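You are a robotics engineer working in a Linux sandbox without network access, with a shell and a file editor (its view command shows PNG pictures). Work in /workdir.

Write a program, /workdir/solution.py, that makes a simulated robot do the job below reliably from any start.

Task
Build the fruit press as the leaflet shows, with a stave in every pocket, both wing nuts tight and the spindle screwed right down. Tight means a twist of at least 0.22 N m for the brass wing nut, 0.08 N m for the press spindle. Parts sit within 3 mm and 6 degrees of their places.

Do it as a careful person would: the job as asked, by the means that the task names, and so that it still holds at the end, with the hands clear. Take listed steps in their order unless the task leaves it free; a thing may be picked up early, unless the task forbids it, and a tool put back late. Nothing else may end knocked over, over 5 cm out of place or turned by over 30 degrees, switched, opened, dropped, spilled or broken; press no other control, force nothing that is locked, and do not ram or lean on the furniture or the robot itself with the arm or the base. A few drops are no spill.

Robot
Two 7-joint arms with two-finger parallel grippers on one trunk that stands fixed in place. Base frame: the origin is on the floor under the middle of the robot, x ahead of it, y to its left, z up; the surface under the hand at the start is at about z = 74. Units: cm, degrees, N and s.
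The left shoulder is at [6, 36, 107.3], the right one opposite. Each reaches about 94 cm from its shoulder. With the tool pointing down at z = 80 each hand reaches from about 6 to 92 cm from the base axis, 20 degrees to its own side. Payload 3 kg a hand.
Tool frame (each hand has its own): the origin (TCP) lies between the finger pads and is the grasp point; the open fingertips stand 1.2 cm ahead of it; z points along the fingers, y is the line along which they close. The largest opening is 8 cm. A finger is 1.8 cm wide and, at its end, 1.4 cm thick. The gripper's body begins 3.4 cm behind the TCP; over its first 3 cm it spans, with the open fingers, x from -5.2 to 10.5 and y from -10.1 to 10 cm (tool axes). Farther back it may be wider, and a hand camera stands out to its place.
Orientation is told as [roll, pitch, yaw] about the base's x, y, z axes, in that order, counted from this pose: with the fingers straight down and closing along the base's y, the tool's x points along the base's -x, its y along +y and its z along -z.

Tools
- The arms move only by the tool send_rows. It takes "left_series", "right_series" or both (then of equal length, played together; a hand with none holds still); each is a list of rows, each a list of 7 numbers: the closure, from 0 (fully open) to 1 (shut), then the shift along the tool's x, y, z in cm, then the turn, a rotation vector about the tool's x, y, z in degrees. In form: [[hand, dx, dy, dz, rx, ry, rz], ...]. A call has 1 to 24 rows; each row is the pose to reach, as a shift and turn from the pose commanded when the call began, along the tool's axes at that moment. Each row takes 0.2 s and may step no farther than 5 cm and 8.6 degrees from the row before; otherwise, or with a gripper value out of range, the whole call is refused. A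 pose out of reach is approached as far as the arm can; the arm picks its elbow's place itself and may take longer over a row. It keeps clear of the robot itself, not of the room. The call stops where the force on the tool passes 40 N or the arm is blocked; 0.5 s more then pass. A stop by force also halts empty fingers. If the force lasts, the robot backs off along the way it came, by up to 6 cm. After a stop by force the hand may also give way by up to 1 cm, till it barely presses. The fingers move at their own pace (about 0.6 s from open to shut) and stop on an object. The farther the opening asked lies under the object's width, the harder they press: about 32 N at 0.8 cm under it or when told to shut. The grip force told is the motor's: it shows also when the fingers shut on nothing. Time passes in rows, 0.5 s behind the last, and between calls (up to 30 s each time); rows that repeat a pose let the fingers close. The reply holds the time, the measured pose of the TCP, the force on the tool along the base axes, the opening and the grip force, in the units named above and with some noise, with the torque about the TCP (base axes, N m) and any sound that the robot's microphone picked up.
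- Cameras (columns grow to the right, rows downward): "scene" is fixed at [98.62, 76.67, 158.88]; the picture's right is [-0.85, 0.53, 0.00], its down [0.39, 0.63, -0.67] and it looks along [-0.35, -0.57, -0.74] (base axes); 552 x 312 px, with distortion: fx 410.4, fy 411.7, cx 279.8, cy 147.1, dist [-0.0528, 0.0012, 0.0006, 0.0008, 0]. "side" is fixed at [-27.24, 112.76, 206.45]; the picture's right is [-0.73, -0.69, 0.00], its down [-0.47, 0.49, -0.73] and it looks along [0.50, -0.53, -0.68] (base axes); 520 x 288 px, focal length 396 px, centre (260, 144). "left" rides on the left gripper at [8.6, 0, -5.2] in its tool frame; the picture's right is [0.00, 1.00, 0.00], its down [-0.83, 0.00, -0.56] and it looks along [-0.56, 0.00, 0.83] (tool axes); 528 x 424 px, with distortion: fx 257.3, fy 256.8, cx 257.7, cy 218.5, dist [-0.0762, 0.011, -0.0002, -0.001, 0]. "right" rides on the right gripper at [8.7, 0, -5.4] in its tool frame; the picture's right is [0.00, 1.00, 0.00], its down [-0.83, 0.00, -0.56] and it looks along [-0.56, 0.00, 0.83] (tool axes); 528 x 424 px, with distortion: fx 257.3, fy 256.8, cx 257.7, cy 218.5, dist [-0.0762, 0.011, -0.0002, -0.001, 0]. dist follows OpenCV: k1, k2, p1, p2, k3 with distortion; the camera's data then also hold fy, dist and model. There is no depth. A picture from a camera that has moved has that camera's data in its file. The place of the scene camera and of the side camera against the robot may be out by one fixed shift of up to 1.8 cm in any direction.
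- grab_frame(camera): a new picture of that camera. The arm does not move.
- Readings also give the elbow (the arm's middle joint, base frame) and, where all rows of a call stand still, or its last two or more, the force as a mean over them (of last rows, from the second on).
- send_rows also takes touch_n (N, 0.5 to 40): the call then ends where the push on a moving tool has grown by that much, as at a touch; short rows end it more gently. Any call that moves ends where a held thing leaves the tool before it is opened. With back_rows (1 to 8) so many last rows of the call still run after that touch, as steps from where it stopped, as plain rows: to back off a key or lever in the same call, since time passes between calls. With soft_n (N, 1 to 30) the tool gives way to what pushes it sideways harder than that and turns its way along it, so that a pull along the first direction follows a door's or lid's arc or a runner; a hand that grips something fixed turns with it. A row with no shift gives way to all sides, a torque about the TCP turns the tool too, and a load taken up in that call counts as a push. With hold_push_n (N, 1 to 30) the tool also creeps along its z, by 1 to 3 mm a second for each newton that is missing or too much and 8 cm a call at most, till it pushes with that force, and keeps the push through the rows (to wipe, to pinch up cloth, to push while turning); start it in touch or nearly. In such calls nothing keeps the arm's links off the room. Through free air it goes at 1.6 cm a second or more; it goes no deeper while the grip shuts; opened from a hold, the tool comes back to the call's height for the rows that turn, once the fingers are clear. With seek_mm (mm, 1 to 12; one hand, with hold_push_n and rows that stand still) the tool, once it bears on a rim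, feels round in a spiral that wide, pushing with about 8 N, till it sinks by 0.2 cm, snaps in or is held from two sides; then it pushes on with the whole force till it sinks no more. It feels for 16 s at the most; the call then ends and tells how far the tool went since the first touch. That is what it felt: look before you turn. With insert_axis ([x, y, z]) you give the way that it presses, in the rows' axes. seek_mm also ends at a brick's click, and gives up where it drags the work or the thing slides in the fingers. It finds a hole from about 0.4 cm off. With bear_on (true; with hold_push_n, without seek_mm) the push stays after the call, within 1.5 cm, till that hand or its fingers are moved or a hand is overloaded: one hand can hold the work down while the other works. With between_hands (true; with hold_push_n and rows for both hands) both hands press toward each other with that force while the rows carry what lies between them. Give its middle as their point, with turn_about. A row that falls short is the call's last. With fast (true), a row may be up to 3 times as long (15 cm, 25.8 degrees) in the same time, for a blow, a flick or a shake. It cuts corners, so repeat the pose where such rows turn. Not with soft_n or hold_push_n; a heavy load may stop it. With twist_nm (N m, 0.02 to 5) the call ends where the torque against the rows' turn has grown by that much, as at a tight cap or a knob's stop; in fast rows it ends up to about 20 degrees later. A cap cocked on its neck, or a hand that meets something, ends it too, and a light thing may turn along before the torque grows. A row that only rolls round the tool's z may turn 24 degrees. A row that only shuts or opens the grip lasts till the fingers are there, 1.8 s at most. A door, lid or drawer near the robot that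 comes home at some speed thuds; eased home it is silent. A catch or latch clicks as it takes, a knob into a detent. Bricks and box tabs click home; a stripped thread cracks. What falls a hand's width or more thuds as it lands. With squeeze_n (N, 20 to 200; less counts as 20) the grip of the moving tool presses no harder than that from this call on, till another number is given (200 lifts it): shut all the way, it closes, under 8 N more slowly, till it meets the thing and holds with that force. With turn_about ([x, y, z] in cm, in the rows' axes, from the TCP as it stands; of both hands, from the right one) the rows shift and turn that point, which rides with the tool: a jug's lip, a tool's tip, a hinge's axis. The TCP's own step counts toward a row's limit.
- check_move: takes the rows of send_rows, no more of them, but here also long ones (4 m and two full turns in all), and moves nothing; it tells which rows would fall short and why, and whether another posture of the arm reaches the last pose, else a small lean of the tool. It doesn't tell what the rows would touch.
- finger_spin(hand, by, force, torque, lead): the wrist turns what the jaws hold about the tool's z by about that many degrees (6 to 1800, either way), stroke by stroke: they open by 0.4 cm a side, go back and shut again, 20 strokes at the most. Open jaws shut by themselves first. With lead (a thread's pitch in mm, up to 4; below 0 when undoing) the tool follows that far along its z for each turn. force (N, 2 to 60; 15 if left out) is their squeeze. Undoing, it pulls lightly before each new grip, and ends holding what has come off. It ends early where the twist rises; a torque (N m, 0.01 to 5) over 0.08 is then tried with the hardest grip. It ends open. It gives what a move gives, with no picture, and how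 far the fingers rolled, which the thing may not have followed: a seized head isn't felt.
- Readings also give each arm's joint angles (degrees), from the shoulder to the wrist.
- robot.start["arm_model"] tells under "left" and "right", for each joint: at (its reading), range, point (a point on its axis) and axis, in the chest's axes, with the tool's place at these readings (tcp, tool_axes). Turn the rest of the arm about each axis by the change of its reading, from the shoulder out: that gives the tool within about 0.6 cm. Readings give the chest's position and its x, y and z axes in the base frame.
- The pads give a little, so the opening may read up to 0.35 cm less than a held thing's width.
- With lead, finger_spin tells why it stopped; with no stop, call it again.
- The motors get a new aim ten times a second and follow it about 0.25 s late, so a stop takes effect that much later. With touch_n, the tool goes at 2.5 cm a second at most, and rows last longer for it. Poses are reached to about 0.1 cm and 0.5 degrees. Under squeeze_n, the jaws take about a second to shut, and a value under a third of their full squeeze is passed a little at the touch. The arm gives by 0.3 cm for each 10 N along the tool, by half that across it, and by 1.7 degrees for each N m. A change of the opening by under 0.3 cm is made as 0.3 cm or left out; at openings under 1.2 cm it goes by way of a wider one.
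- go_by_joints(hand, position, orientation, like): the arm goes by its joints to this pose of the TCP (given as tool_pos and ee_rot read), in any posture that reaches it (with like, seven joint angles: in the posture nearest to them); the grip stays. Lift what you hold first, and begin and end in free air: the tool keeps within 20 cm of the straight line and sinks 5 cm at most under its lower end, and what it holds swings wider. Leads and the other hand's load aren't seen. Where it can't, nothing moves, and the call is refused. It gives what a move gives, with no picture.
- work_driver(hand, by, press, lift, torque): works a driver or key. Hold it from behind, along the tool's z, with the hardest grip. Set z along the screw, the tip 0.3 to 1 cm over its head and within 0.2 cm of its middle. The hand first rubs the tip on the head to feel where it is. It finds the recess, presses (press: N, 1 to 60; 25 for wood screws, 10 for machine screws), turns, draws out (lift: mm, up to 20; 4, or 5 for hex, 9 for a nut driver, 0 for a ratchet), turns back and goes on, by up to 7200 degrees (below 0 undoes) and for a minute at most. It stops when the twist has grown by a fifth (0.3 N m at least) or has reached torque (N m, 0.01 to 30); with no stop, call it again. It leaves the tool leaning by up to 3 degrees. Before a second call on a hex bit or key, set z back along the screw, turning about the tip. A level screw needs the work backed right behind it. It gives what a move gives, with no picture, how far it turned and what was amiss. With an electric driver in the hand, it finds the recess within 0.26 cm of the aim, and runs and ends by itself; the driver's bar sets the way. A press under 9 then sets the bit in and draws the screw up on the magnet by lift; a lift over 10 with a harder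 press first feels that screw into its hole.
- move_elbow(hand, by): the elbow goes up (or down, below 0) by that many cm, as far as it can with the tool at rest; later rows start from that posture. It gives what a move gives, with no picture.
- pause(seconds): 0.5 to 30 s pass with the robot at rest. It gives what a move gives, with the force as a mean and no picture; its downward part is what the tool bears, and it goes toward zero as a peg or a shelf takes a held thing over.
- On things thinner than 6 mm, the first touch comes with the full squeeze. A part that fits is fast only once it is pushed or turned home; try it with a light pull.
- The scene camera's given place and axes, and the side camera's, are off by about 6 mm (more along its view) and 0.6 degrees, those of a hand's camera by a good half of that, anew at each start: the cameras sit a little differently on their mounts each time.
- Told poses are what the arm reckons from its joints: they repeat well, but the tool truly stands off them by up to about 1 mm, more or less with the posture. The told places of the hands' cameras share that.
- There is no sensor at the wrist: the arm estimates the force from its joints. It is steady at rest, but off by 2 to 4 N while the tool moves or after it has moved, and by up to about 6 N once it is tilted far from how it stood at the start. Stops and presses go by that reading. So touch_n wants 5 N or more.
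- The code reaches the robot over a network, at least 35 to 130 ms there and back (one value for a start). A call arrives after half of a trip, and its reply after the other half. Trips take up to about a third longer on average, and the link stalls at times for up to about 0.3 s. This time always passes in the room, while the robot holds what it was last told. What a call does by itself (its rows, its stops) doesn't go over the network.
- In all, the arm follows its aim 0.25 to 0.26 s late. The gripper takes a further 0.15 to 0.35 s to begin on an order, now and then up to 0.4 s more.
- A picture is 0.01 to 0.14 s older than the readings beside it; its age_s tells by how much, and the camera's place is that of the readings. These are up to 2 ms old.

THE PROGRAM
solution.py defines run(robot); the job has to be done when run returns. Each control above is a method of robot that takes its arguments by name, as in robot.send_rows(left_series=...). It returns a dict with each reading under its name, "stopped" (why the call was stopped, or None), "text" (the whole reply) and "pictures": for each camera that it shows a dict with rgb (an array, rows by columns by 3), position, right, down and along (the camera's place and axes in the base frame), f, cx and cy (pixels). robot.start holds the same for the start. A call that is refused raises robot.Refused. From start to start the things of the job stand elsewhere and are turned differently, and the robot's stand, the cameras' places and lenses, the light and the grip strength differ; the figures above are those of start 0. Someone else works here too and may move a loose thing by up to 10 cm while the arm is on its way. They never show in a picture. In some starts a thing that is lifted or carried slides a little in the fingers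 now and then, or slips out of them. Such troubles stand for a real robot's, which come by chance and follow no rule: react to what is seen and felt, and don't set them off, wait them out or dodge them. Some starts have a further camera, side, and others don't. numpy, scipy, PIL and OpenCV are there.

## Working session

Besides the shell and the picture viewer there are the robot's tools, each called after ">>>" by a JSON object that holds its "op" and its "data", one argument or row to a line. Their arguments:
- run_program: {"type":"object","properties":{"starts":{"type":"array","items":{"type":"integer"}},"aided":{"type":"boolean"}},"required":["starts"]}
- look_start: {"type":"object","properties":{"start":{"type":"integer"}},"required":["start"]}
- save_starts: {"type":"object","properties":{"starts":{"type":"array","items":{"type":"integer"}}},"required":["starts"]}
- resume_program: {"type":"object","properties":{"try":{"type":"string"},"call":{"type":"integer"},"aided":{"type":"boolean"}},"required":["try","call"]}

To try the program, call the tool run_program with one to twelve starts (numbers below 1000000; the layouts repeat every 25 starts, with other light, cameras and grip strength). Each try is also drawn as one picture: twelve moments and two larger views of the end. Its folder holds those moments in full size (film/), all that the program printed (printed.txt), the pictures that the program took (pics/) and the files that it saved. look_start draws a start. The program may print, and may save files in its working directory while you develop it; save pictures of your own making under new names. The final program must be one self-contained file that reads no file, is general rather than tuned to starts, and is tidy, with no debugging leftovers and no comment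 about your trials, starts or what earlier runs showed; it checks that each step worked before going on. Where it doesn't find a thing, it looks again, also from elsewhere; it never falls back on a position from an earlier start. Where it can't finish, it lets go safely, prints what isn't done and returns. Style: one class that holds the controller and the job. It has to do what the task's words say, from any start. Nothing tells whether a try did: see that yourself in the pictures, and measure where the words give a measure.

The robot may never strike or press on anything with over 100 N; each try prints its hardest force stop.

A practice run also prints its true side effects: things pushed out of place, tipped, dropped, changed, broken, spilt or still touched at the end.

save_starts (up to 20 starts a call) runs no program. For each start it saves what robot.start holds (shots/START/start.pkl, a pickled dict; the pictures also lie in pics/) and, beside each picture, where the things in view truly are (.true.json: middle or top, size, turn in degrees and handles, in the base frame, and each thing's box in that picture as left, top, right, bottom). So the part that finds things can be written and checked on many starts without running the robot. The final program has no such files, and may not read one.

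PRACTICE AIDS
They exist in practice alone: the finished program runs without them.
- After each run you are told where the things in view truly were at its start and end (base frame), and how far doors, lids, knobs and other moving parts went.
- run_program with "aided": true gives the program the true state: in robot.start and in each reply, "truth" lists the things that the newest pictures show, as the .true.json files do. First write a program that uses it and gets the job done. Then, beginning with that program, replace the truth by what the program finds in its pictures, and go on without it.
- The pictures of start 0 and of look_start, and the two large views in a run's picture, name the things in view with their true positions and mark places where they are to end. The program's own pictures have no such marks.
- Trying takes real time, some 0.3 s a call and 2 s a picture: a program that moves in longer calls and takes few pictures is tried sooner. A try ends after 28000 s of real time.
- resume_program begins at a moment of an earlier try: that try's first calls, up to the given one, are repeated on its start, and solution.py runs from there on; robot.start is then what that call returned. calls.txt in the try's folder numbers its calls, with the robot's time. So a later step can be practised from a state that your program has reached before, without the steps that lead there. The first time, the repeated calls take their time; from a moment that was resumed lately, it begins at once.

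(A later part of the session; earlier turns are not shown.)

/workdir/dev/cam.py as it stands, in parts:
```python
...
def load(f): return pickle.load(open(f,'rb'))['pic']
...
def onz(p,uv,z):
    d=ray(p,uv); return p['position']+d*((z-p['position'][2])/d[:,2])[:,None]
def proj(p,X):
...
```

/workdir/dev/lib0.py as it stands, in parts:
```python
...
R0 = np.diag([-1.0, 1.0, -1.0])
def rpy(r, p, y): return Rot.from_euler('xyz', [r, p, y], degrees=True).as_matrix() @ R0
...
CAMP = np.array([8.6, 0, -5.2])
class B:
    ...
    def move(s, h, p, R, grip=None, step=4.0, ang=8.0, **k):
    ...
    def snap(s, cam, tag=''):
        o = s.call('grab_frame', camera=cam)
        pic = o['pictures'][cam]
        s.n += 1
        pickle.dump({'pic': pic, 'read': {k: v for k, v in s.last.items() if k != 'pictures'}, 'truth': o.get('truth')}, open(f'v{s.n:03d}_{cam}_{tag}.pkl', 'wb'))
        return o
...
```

View /workdir/tmp/a.png

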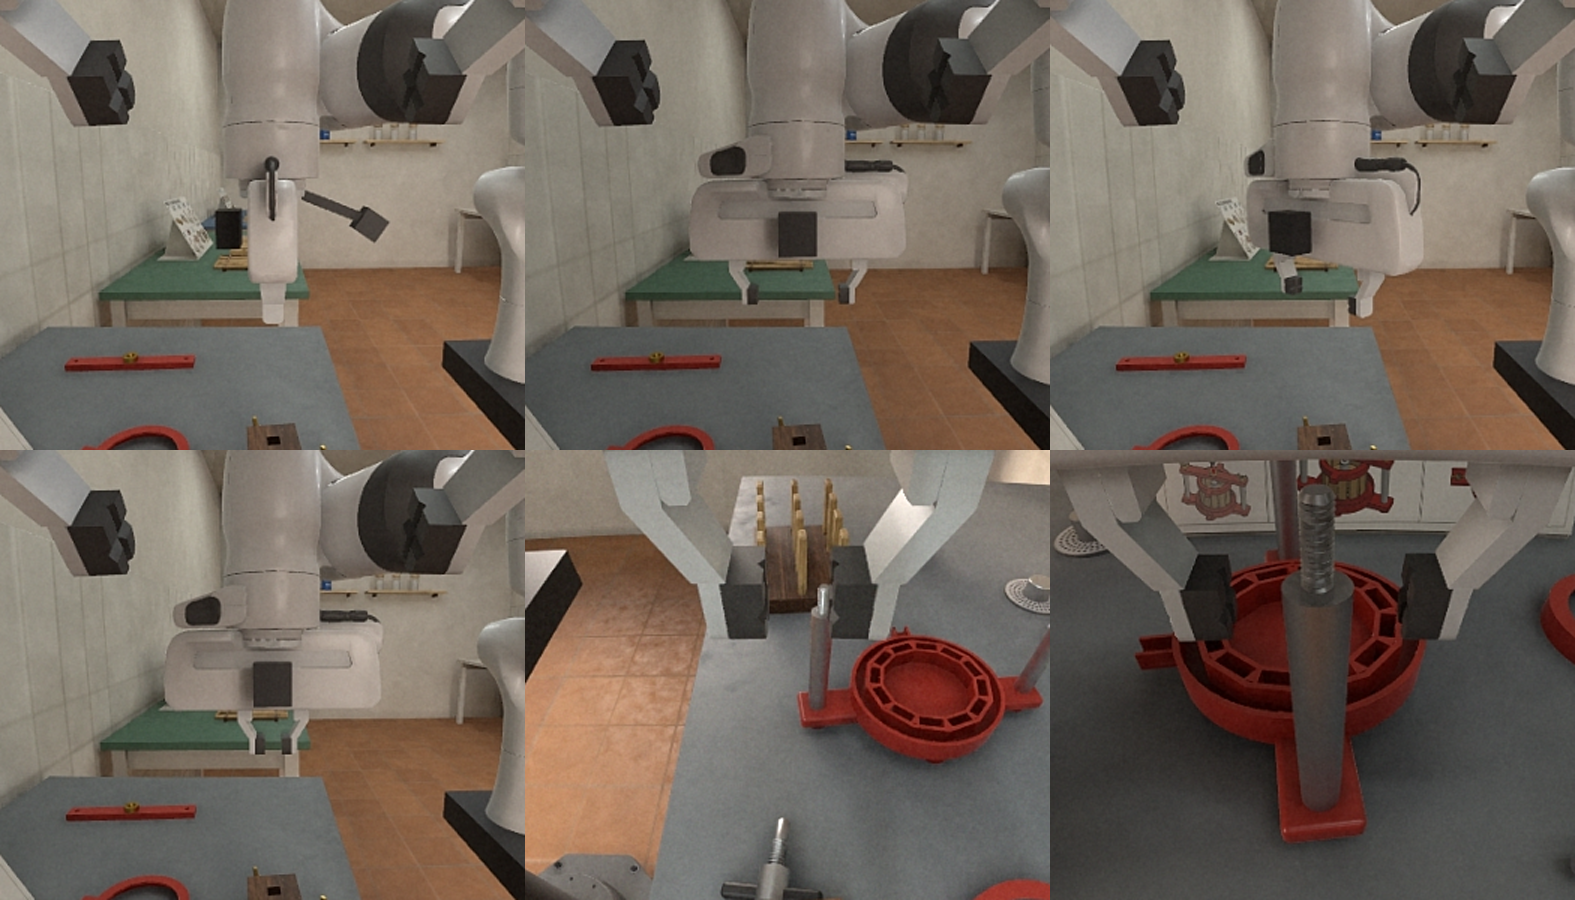

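```bash
cd /workdir; cat > dev/vis.py <<'E'
import math, numpy as np, cv2, pickle, glob
from scipy.spatial.transform import Rotation as Rot
from scipy.ndimage import gaussian_filter1d
UP=np.array([0,0,1.])
def rz(a):
    a=math.radians(a); c,s=math.cos(a),math.sin(a); return np.array([[c,-s,0],[s,c,0],[0,0,1.]])
class Shot:
    def __init__(s,pic,mount):
        s.rgb=pic['rgb'].astype(np.float32); s.mount=mount
        s.f=np.array([pic['f'],pic.get('fy',pic['f'])]); s.c=np.array([pic['cx'],pic['cy']]); s.dist=np.array(pic.get('dist',np.zeros(5)),float)
        s.p0=np.array(pic['position'],float); u,_,vt=np.linalg.svd(np.array([pic['right'],pic['down'],pic['along']],float).T); s.R0=u@vt
        r,g,b=s.rgb.transpose(2,0,1)
        s.ch={'lum':(r+g+b)/3,'R':r,'red':r-(g+b)/2,'yel':(r+g)/2-b,'G':g}
    def pose(s,m=None):
        m=s.mount if m is None else m
        return s.p0+s.R0@m[:3], s.R0@Rot.from_rotvec(np.radians(m[3:6])).as_matrix()
    def project(s,X,m=None):
        m=s.mount if m is None else m
        p,R=s.pose(m); c=(X-p)@R; z=np.maximum(c[...,2],0.5); x=c[...,0]/z; y=c[...,1]/z
        k1,k2,p1,p2,k3=s.dist; r2=x*x+y*y; k=1+r2*(k1+r2*(k2+r2*k3))
        uv=np.stack([x*k+2*p1*x*y+p2*(r2+2*x*x),y*k+p1*(r2+2*y*y)+2*p2*x*y],-1)*s.f+s.c
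        if len(m)>6: uv=(uv-s.c)*(1+m[6]/100)+s.c+m[7:9]
        return uv
    def sample(s,ch,uv):
        uv=uv.astype(np.float32); return cv2.remap(s.ch[ch],uv[...,0],uv[...,1],cv2.INTER_CUBIC,borderMode=cv2.BORDER_REPLICATE)
    def edges(s,P,T,N,ch,reach,floor=2.0):
        uv=s.project(P); t=s.project(P+0.02*T)-uv; t/=np.linalg.norm(t,axis=1)[:,None]+1e-9
        n=np.c_[-t[:,1],t[:,0]]; n*=np.sign(((s.project(P+0.02*N)-uv)*n).sum(1))[:,None]
        k=np.arange(-reach-2,reach+2.01,0.25)
        prof=sum(s.sample(ch,uv[:,None]+k[None,:,None]*n[:,None]+j*t[:,None]) for j in (-1,0,1))/3
        g=-gaussian_filter1d(prof,2.0,axis=1,order=1)*4
        sc=g*np.exp(-0.5*(k/(reach*1.0))**2); peak=(g>=np.roll(g,1,1))&(g>=np.roll(g,-1,1))&(abs(k)<=reach)
        i=np.argmax(np.where(peak,sc,-1),1).clip(1,len(k)-2); j=np.arange(len(P))
        a,b,c=g[j,i-1],g[j,i],g[j,i+1]; off=k[i]+0.25*0.5*(a-c)/np.minimum(a-2*b+c,-1e-6)
        h,w=s.rgb.shape[:2]
        ok=peak[j,i]&(b>floor)&(uv[:,0]>3)&(uv[:,0]<w-4)&(uv[:,1]>3)&(uv[:,1]<h-4)
        return uv+off[:,None]*n,n,ok,b
def seg(a,b,N,n,trim=0.2):
    a,b=np.array(a,float),np.array(b,float); t=np.linspace(trim,1-trim,n)[:,None]
    return np.c_[a+(b-a)*t,np.tile((b-a)/np.linalg.norm(b-a),(n,1)),np.tile(N,(n,1))]
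def circ(r,z,out,n,c=(0,0)):
    a=np.arange(n)*2*np.pi/n; e=np.c_[np.cos(a),np.sin(a),0*a]
    return np.c_[e*r+[c[0],c[1],z],np.cross(UP,e),e*out]
def xf(E,R,p=(0,0,0)): return np.c_[E[:,:3]@R.T+p,E[:,3:6]@R.T,E[:,6:]@R.T]
def fit(shots,model,x0,reaches=(5,3,2,1.5),prior=None,verbose=False):
    """model(x,shot)->(mount, [(edges, channel)])"""
    x=np.array(x0,float)
    for reach in reaches:
        obs=[]
        for s in shots:
            m,G=model(x,s); keep=s.mount; s.mount=m
            obs.append([s.edges(E[:,:3],E[:,3:6],E[:,6:9],ch,reach) for E,ch in G]); s.mount=keep
        def res(x):
            o=[]
            for s,ob in zip(shots,obs):
                m,G=model(x,s)
                for (E,ch),(q,n,ok,b) in zip(G,ob): o.append(((s.project(E[:,:3],m)-q)*n).sum(1)[ok])
            return np.concatenate(o)
        for it in range(3):
            r=res(x); J=np.stack([(res(x+1e-4*e)-r)/1e-4 for e in np.eye(len(x))],1)
            w=1/(1+(r/(0.25*reach))**2); A=J.T@(J*w[:,None])+1e-6*np.eye(len(x)); g=J.T@(r*w)
            if prior is not None: A+=np.diag(prior); g+=prior*(x-x0)
            x=x-np.linalg.solve(A,g)
    r=res(x)
    if verbose: print('n',len(r),'med',np.median(abs(r)).round(3),'inl',(abs(r)<0.7).mean().round(2))
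    return x,obs
def draw(s,G,m,box=None,sc=4):
    im=cv2.resize(s.rgb[:,:,::-1].astype(np.uint8),None,fx=sc,fy=sc,interpolation=cv2.INTER_CUBIC); U=[]
    for E,ch in G:
        uv=(s.project(E[:,:3],m)+0.5)*sc-0.5; U.append(uv)
        for u in uv: cv2.circle(im,(int(round(u[0])),int(round(u[1]))),1,(0,255,0),-1)
    U=np.vstack(U); lo=np.maximum(U.min(0)-25,0).astype(int); hi=(U.max(0)+25).astype(int)
    return im[lo[1]:hi[1],lo[0]:hi[0]]
def tile(ims,cols,out):
    H=max(i.shape[0] for i in ims); W=max(i.shape[1] for i in ims)
    ims=[cv2.copyMakeBorder(i,0,H-i.shape[0],0,W-i.shape[1],0) for i in ims]
    while len(ims)%cols: ims.append(np.zeros_like(ims[0]))
    cv2.imwrite(out,np.vstack([np.hstack(ims[k:k+cols]) for k in range(0,len(ims),cols)]))
def L(run,i): return pickle.load(open(glob.glob(f'runs/{run:03d}_*/v{i:03d}*')[0],'rb'))['pic']
E
cat > tmp/m1.py <<'E'
import sys; sys.path.insert(0,'dev')
from vis import *
np.set_printoptions(precision=3,suppress=True,linewidth=150)
M=np.zeros(9)
shots=[Shot(L(5,i),M) for i in range(6,16)]+[Shot(L(4,i),M) for i in range(18,22)]
def pan(d):
    z,ai,ao,w,pi,po,z2,ri,ro=d; E=[]
    one=np.vstack([seg((ai,-w,z),(ai,w,z),(1,0,0),5),seg((ao,-w,z),(ao,w,z),(-1,0,0),5),seg((ai,w,z),(ao,w,z),(0,-1,0),2,.35),seg((ai,-w,z),(ao,-w,z),(0,1,0),2,.35),
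      seg((pi,-w,z),(pi,w,z),(-1,0,0),4),seg((po,-w,z),(po,w,z),(1,0,0),4)])
    return np.vstack([xf(one,rz(15+30*k)) for k in range(12)]+[circ(ri,z2,-1,48)]),circ(ro,z2,1,48)
def model(x,s):
    A,B=pan(x[3:12]); R=rz(x[2]); p=(x[0],x[1],0)
    m=np.zeros(9); m[:len(x)-12]=x[12:]
    return m,[(xf(A,R,p),'R'),(xf(B,R,p),'red')]
d=[77.7,4.75,5.85,1.2,4.5,6.1,77.7,7.1,7.5]
x0=np.r_[67.9,13.45,6.7,d,np.zeros(6)]
x,_=fit(shots,model,x0,(4,4,3,2,1.5,1.5),prior=np.r_[0,0,0,np.ones(9)*2e4,np.zeros(6)],verbose=True); print(x)
x,_=fit(shots,model,x,(2,2,1.5,1.5),verbose=True); print(x)
y,_=fit(shots,model,np.r_[x,0,0,0],(1.5,1.5),verbose=True); print(y)
for s in shots:
    z,_=fit([s],lambda q,s:model(np.r_[q[:3],x[3]+q[3],x[4:9],x[9]+q[3],x[10:]],s),np.r_[x[:3],0],(2,1.5)); print(z-np.r_[x[:3],0])
tile([draw(s,model(x,s)[1],model(x,s)[0],sc=4) for s in (shots[4],shots[3])],2,'tmp/a.png')
E
time python3 tmp/m1.py
```

```text
n 4206 med 0.604 inl 0.57
[67.752 13.364  6.905 77.721  4.769  5.828  1.189  4.496  6.118 77.691  7.093  7.499 -0.22   0.107 -0.348  1.237  0.137 -0.245]
n 4974 med 0.138 inl 0.98
[67.764 13.373  6.417 78.428  4.76   5.696  1.112  4.42   6.088 78.02   7.152  7.576 -0.206 -0.345 -0.812 -0.111  0.116  0.357]
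n 4976 med 0.132 inl 0.98
[67.763 13.373  6.326 78.433  4.772  5.71   1.115  4.432  6.103 78.028  7.17   7.593 -0.204 -0.345 -0.809 -0.174 -0.351  0.451 -0.283 -2.16   0.317]
[ 0.011 -0.007 -0.034  0.013]
[-0.028 -0.037  0.023  0.036]
[ 0.031 -0.028  0.025  0.034]
[-0.006 -0.007  0.046 -0.005]
[-0.006  0.005 -0.026  0.009]
[0.007 0.061 0.003 0.013]
[ 0.004  0.023 -0.009  0.017]
[ 0.019  0.024  0.027 -0.029]
[-0.014 -0.004  0.024 -0.003]
[-0.028  0.013 -0.006 -0.073]
[ 0.002  0.019 -0.02  -0.003]
[ 0.015 -0.006 -0.03  -0.033]
[ 0.02  -0.005  0.014 -0.002]
[0.008 0.021 0.017 0.022]
real	0m8.185s
user	0m11.178s
sys	0m0.226s
```

View /workdir/tmp/a.png

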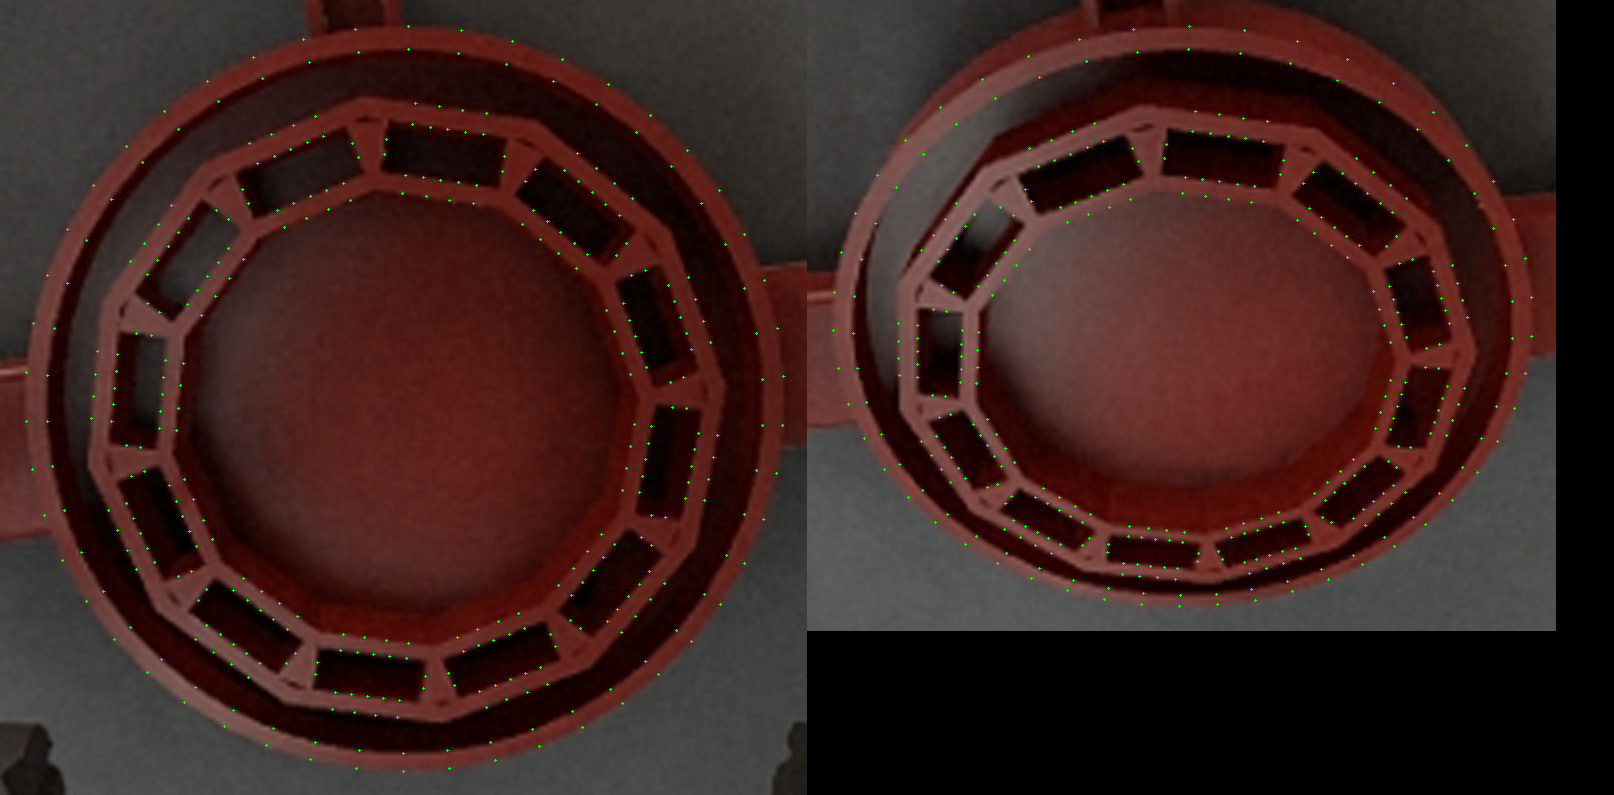

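```bash
cd /workdir; cat > tmp/m2.py <<'E'
import sys; sys.path.insert(0,'dev')
from vis import *
np.set_printoptions(precision=3,suppress=True,linewidth=150)
M=np.array([-0.206,-0.345,-0.812,-0.111,0.116,0.357])
def rectE(w,t,z,n=5): return np.vstack([seg((-w,-t,z),(w,-t,z),(0,-1,0),n),seg((-w,t,z),(w,t,z),(0,1,0),n),seg((w,-t,z),(w,t,z),(1,0,0),2,.35),seg((-w,-t,z),(-w,t,z),(-1,0,0),2,.35)])
def silhouette(E,s,m):   # keep edges whose side face looks away from the camera
    return E[((s.pose(m)[0]-E[:,:3])*E[:,6:9]).sum(1)<0]
shots=[Shot(L(4,i),M) for i in (22,23,24)]
cache={}
def model(x,s):
    E=np.vstack([rectE(x[4],x[5],x[3])+np.r_[(i-1.5)*x[6],(j-1)*x[7],np.zeros(7)] for i in range(4) for j in range(3)])
    E=xf(E,rz(x[2]),(x[0],x[1],0))
    k=cache.setdefault(id(s),((s.pose(M)[0]-E[:,:3])*E[:,6:9]).sum(1)<0)
    return M,[(E[k],'R')]
x,_=fit(shots,model,[54.9,41.25,94,83.5,1.1,.45,5.4,5.0],(4,3,2,1.5),verbose=True); print('rack',x)
ims=[draw(shots[0],model(x,shots[0])[1],M,sc=4)]
shots=[Shot(L(4,i),M) for i in (25,26)]
def model(x,s): return M,[(circ(x[3],x[2],1,48,x[:2]),'yel')]
x,_=fit(shots,model,[71.2,47.6,75.3,4.55],(6,4,3,2,1.5),verbose=True); print('pp',x)
def model2(x,s): return M,[(circ(x[3],x[2],-1,48,x[:2]),'yel')]
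y,_=fit(shots[:1],model2,[x[0],x[1],79.4,1.2],(4,3,2,1.5),prior=np.array([1e5,1e5,0,0]),verbose=True); print('boss',y)
ims+=[draw(shots[1],model(x,s=None)[1]+[(circ(y[3],79.4,1,24,x[:2]),''),(circ(x[3],74,1,48,x[:2]),'')],M,sc=4)]
s=Shot(L(4,27),M); c=(89.2,35.8)
ims+=[draw(s,[(circ(4.35,74.3,1,48,c),''),(circ(1.75,76.6,1,24,c),''),(circ(1.75,74.3,1,24,c),'')],M,sc=4)]
s=Shot(L(5,17),M); c=np.array([67.76,13.37])-10.5*np.array([np.cos(np.radians(6.5)),np.sin(np.radians(6.5))])
ims+=[draw(s,[(circ(0.4,89.4,1,12,c),''),(circ(0.9,87.0,1,24,c),''),(circ(.9,76.2,1,24,c),'')],M,sc=3)]
tile(ims,2,'tmp/a.png')
E
time python3 tmp/m2.py
```

```text
n 247 med 0.201 inl 0.95
rack [54.842 41.164 93.733 83.201  1.071  0.414  5.369  4.967]
n 86 med 0.153 inl 0.98
pp [71.129 47.541 75.189  4.503]
n 48 med 0.247 inl 0.96
boss [71.129 47.54  79.234  1.176]
real	0m1.211s
user	0m1.197s
sys	0m0.111s
```

View /workdir/tmp/a.png

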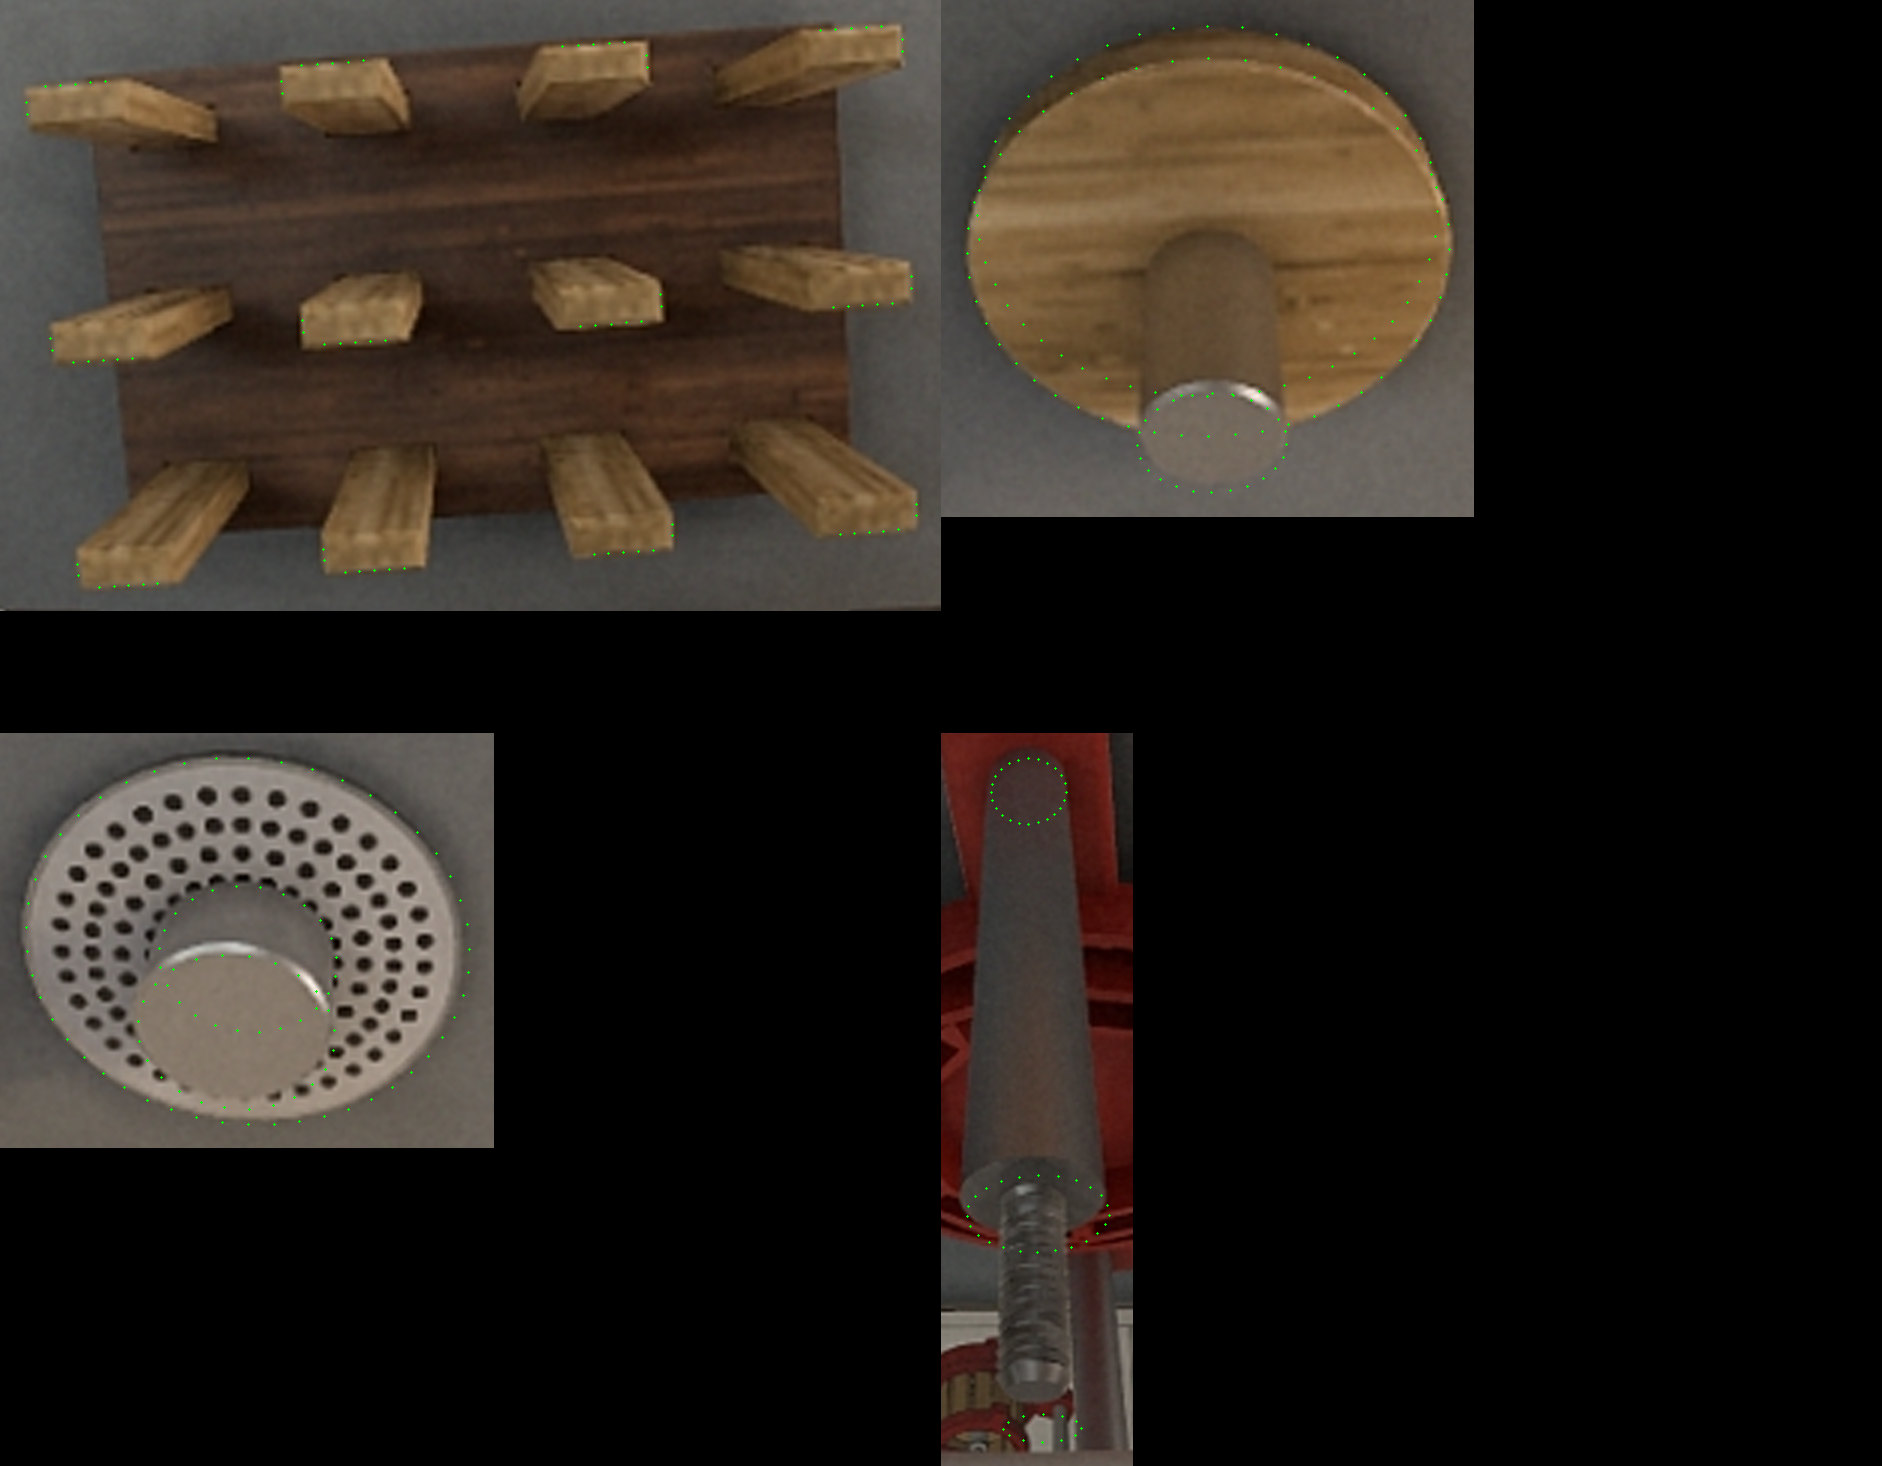

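```bash
cd /workdir; cat > tmp/m3.py <<'E'
import sys; sys.path.insert(0,'dev')
from vis import *
np.set_printoptions(precision=3,suppress=True,linewidth=170)
M=np.array([-0.206,-0.345,-0.812,-0.111,0.116,0.357,0,0,0])
pans=[Shot(L(5,i),M) for i in range(6,16)]+[Shot(L(4,i),M) for i in range(18,22)]
racks=[Shot(L(4,i),M) for i in (22,23,24)]
def rectE(w,t,z,n=8): return np.vstack([seg((-w,-t,z),(w,-t,z),(0,-1,0),n),seg((-w,t,z),(w,t,z),(0,1,0),n),seg((w,-t,z),(w,t,z),(1,0,0),3,.3),seg((-w,-t,z),(-w,t,z),(-1,0,0),3,.3)])
def pan(d):
    z,ai,ao,w,pi,po,z2,ri,ro=d
    one=np.vstack([seg((ai,-w,z),(ai,w,z),(1,0,0),3),seg((ao,-w,z),(ao,w,z),(-1,0,0),3),seg((ai,w,z),(ao,w,z),(0,-1,0),1,.5),seg((ai,-w,z),(ao,-w,z),(0,1,0),1,.5),
      seg((pi,-w,z),(pi,w,z),(-1,0,0),2),seg((po,-w,z),(po,w,z),(1,0,0),2)])
    return np.vstack([xf(one,rz(15+30*k)) for k in range(12)]+[circ(ri,z2,-1,24)])
cache={}
def model(x,s):
    m=np.zeros(9); m[:len(x)-18]=x[18:]
    if s in pans: return m,[(xf(pan(x[3:12]),rz(x[2]),(x[0],x[1],0)),'R')]
    r=x[12:18]
    E=np.vstack([rectE(r[4],r[5],r[3])+np.r_[(i-1.5)*5.4,(j-1)*5.0,np.zeros(7)] for i in range(4) for j in range(3)])
    E=xf(E,rz(r[2]),(r[0],r[1],0))
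    k=cache.setdefault(id(s),((s.pose(M)[0]-E[:,:3])*E[:,6:9]).sum(1)<0)
    return m,[(E[k],'R')]
x0=np.r_[67.764,13.373,6.417,78.428,4.76,5.696,1.112,4.42,6.088,78.02,7.152,7.576,54.842,41.164,93.733,83.2,1.071,0.414,M[:6]]
x,_=fit(pans+racks,model,x0,(2,1.5),verbose=True); print(x[:12],x[12:18],x[18:])
y,_=fit(pans+racks,model,np.r_[x,0,0,0],(2,1.5),verbose=True); print(y[:12],y[12:18],y[18:])
x[15]=83.45; pr=np.zeros(24); pr[15]=1e7
x,_=fit(pans+racks,model,x,(3,2,1.5),prior=pr,verbose=True); print(x[:12],x[12:18],x[18:])
pr=np.r_[pr,0,1e6,1e6]
y,_=fit(pans+racks,model,np.r_[x,0,0,0],(2,1.5),prior=pr,verbose=True); print(y[:12],y[12:18],y[18:])
E
time python3 tmp/m3.py
```

```text
n 2736 med 0.15 inl 0.98
[67.765 13.373  6.411 78.442  4.781  5.721  1.117  4.441  6.115 78.033  7.184  7.576] [54.848 41.165 93.722 83.212  1.076  0.413] [-0.206 -0.361 -0.928 -0.149  0.123  0.359]
n 2737 med 0.139 inl 0.98
[67.764 13.372  6.339 78.448  4.789  5.731  1.118  4.448  6.125 78.038  7.197  7.576] [54.846 41.162 93.638 83.225  1.077  0.416] [-0.207 -0.345 -0.816  0.09  -0.248  0.435 -0.668 -1.737 -0.911]
n 2732 med 0.165 inl 0.96
[67.766 13.373  6.375 78.465  4.795  5.738  1.12   4.454  6.133 78.056  7.204  7.576] [54.796 41.182 93.704 83.45   1.     0.344] [-0.216 -0.369 -1.016 -0.185  0.147  0.4  ]
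n 2730 med 0.145 inl 0.96
[67.764 13.371  6.413 78.462  4.806  5.751  1.122  4.464  6.147 78.058  7.221  7.576] [54.79  41.182 93.764 83.45   1.01   0.348] [-0.218 -0.344 -0.794 -0.112  0.148  0.362 -1.163 -0.    -0.   ]
real	0m6.157s
user	0m9.011s
sys	0m0.072s
```

```bash
cd /workdir; cat > dev/e1.py <<'E'
def run(robot):
    b = B(robot)
    for c,el in (((50,20,120),70),((62,42,116),64)):
        for h,s in (('left',1),('right',-1)):
            R=rpy(0,el-56,0); p=np.array([c[0],c[1]*s,c[2]])-R@CAMP
            b.move(h,p,R)
        b.snap('left','s'); b.snap('right','s')
E
cat dev/lib0.py dev/e1.py > solution.py
```

```text
(no output)
```

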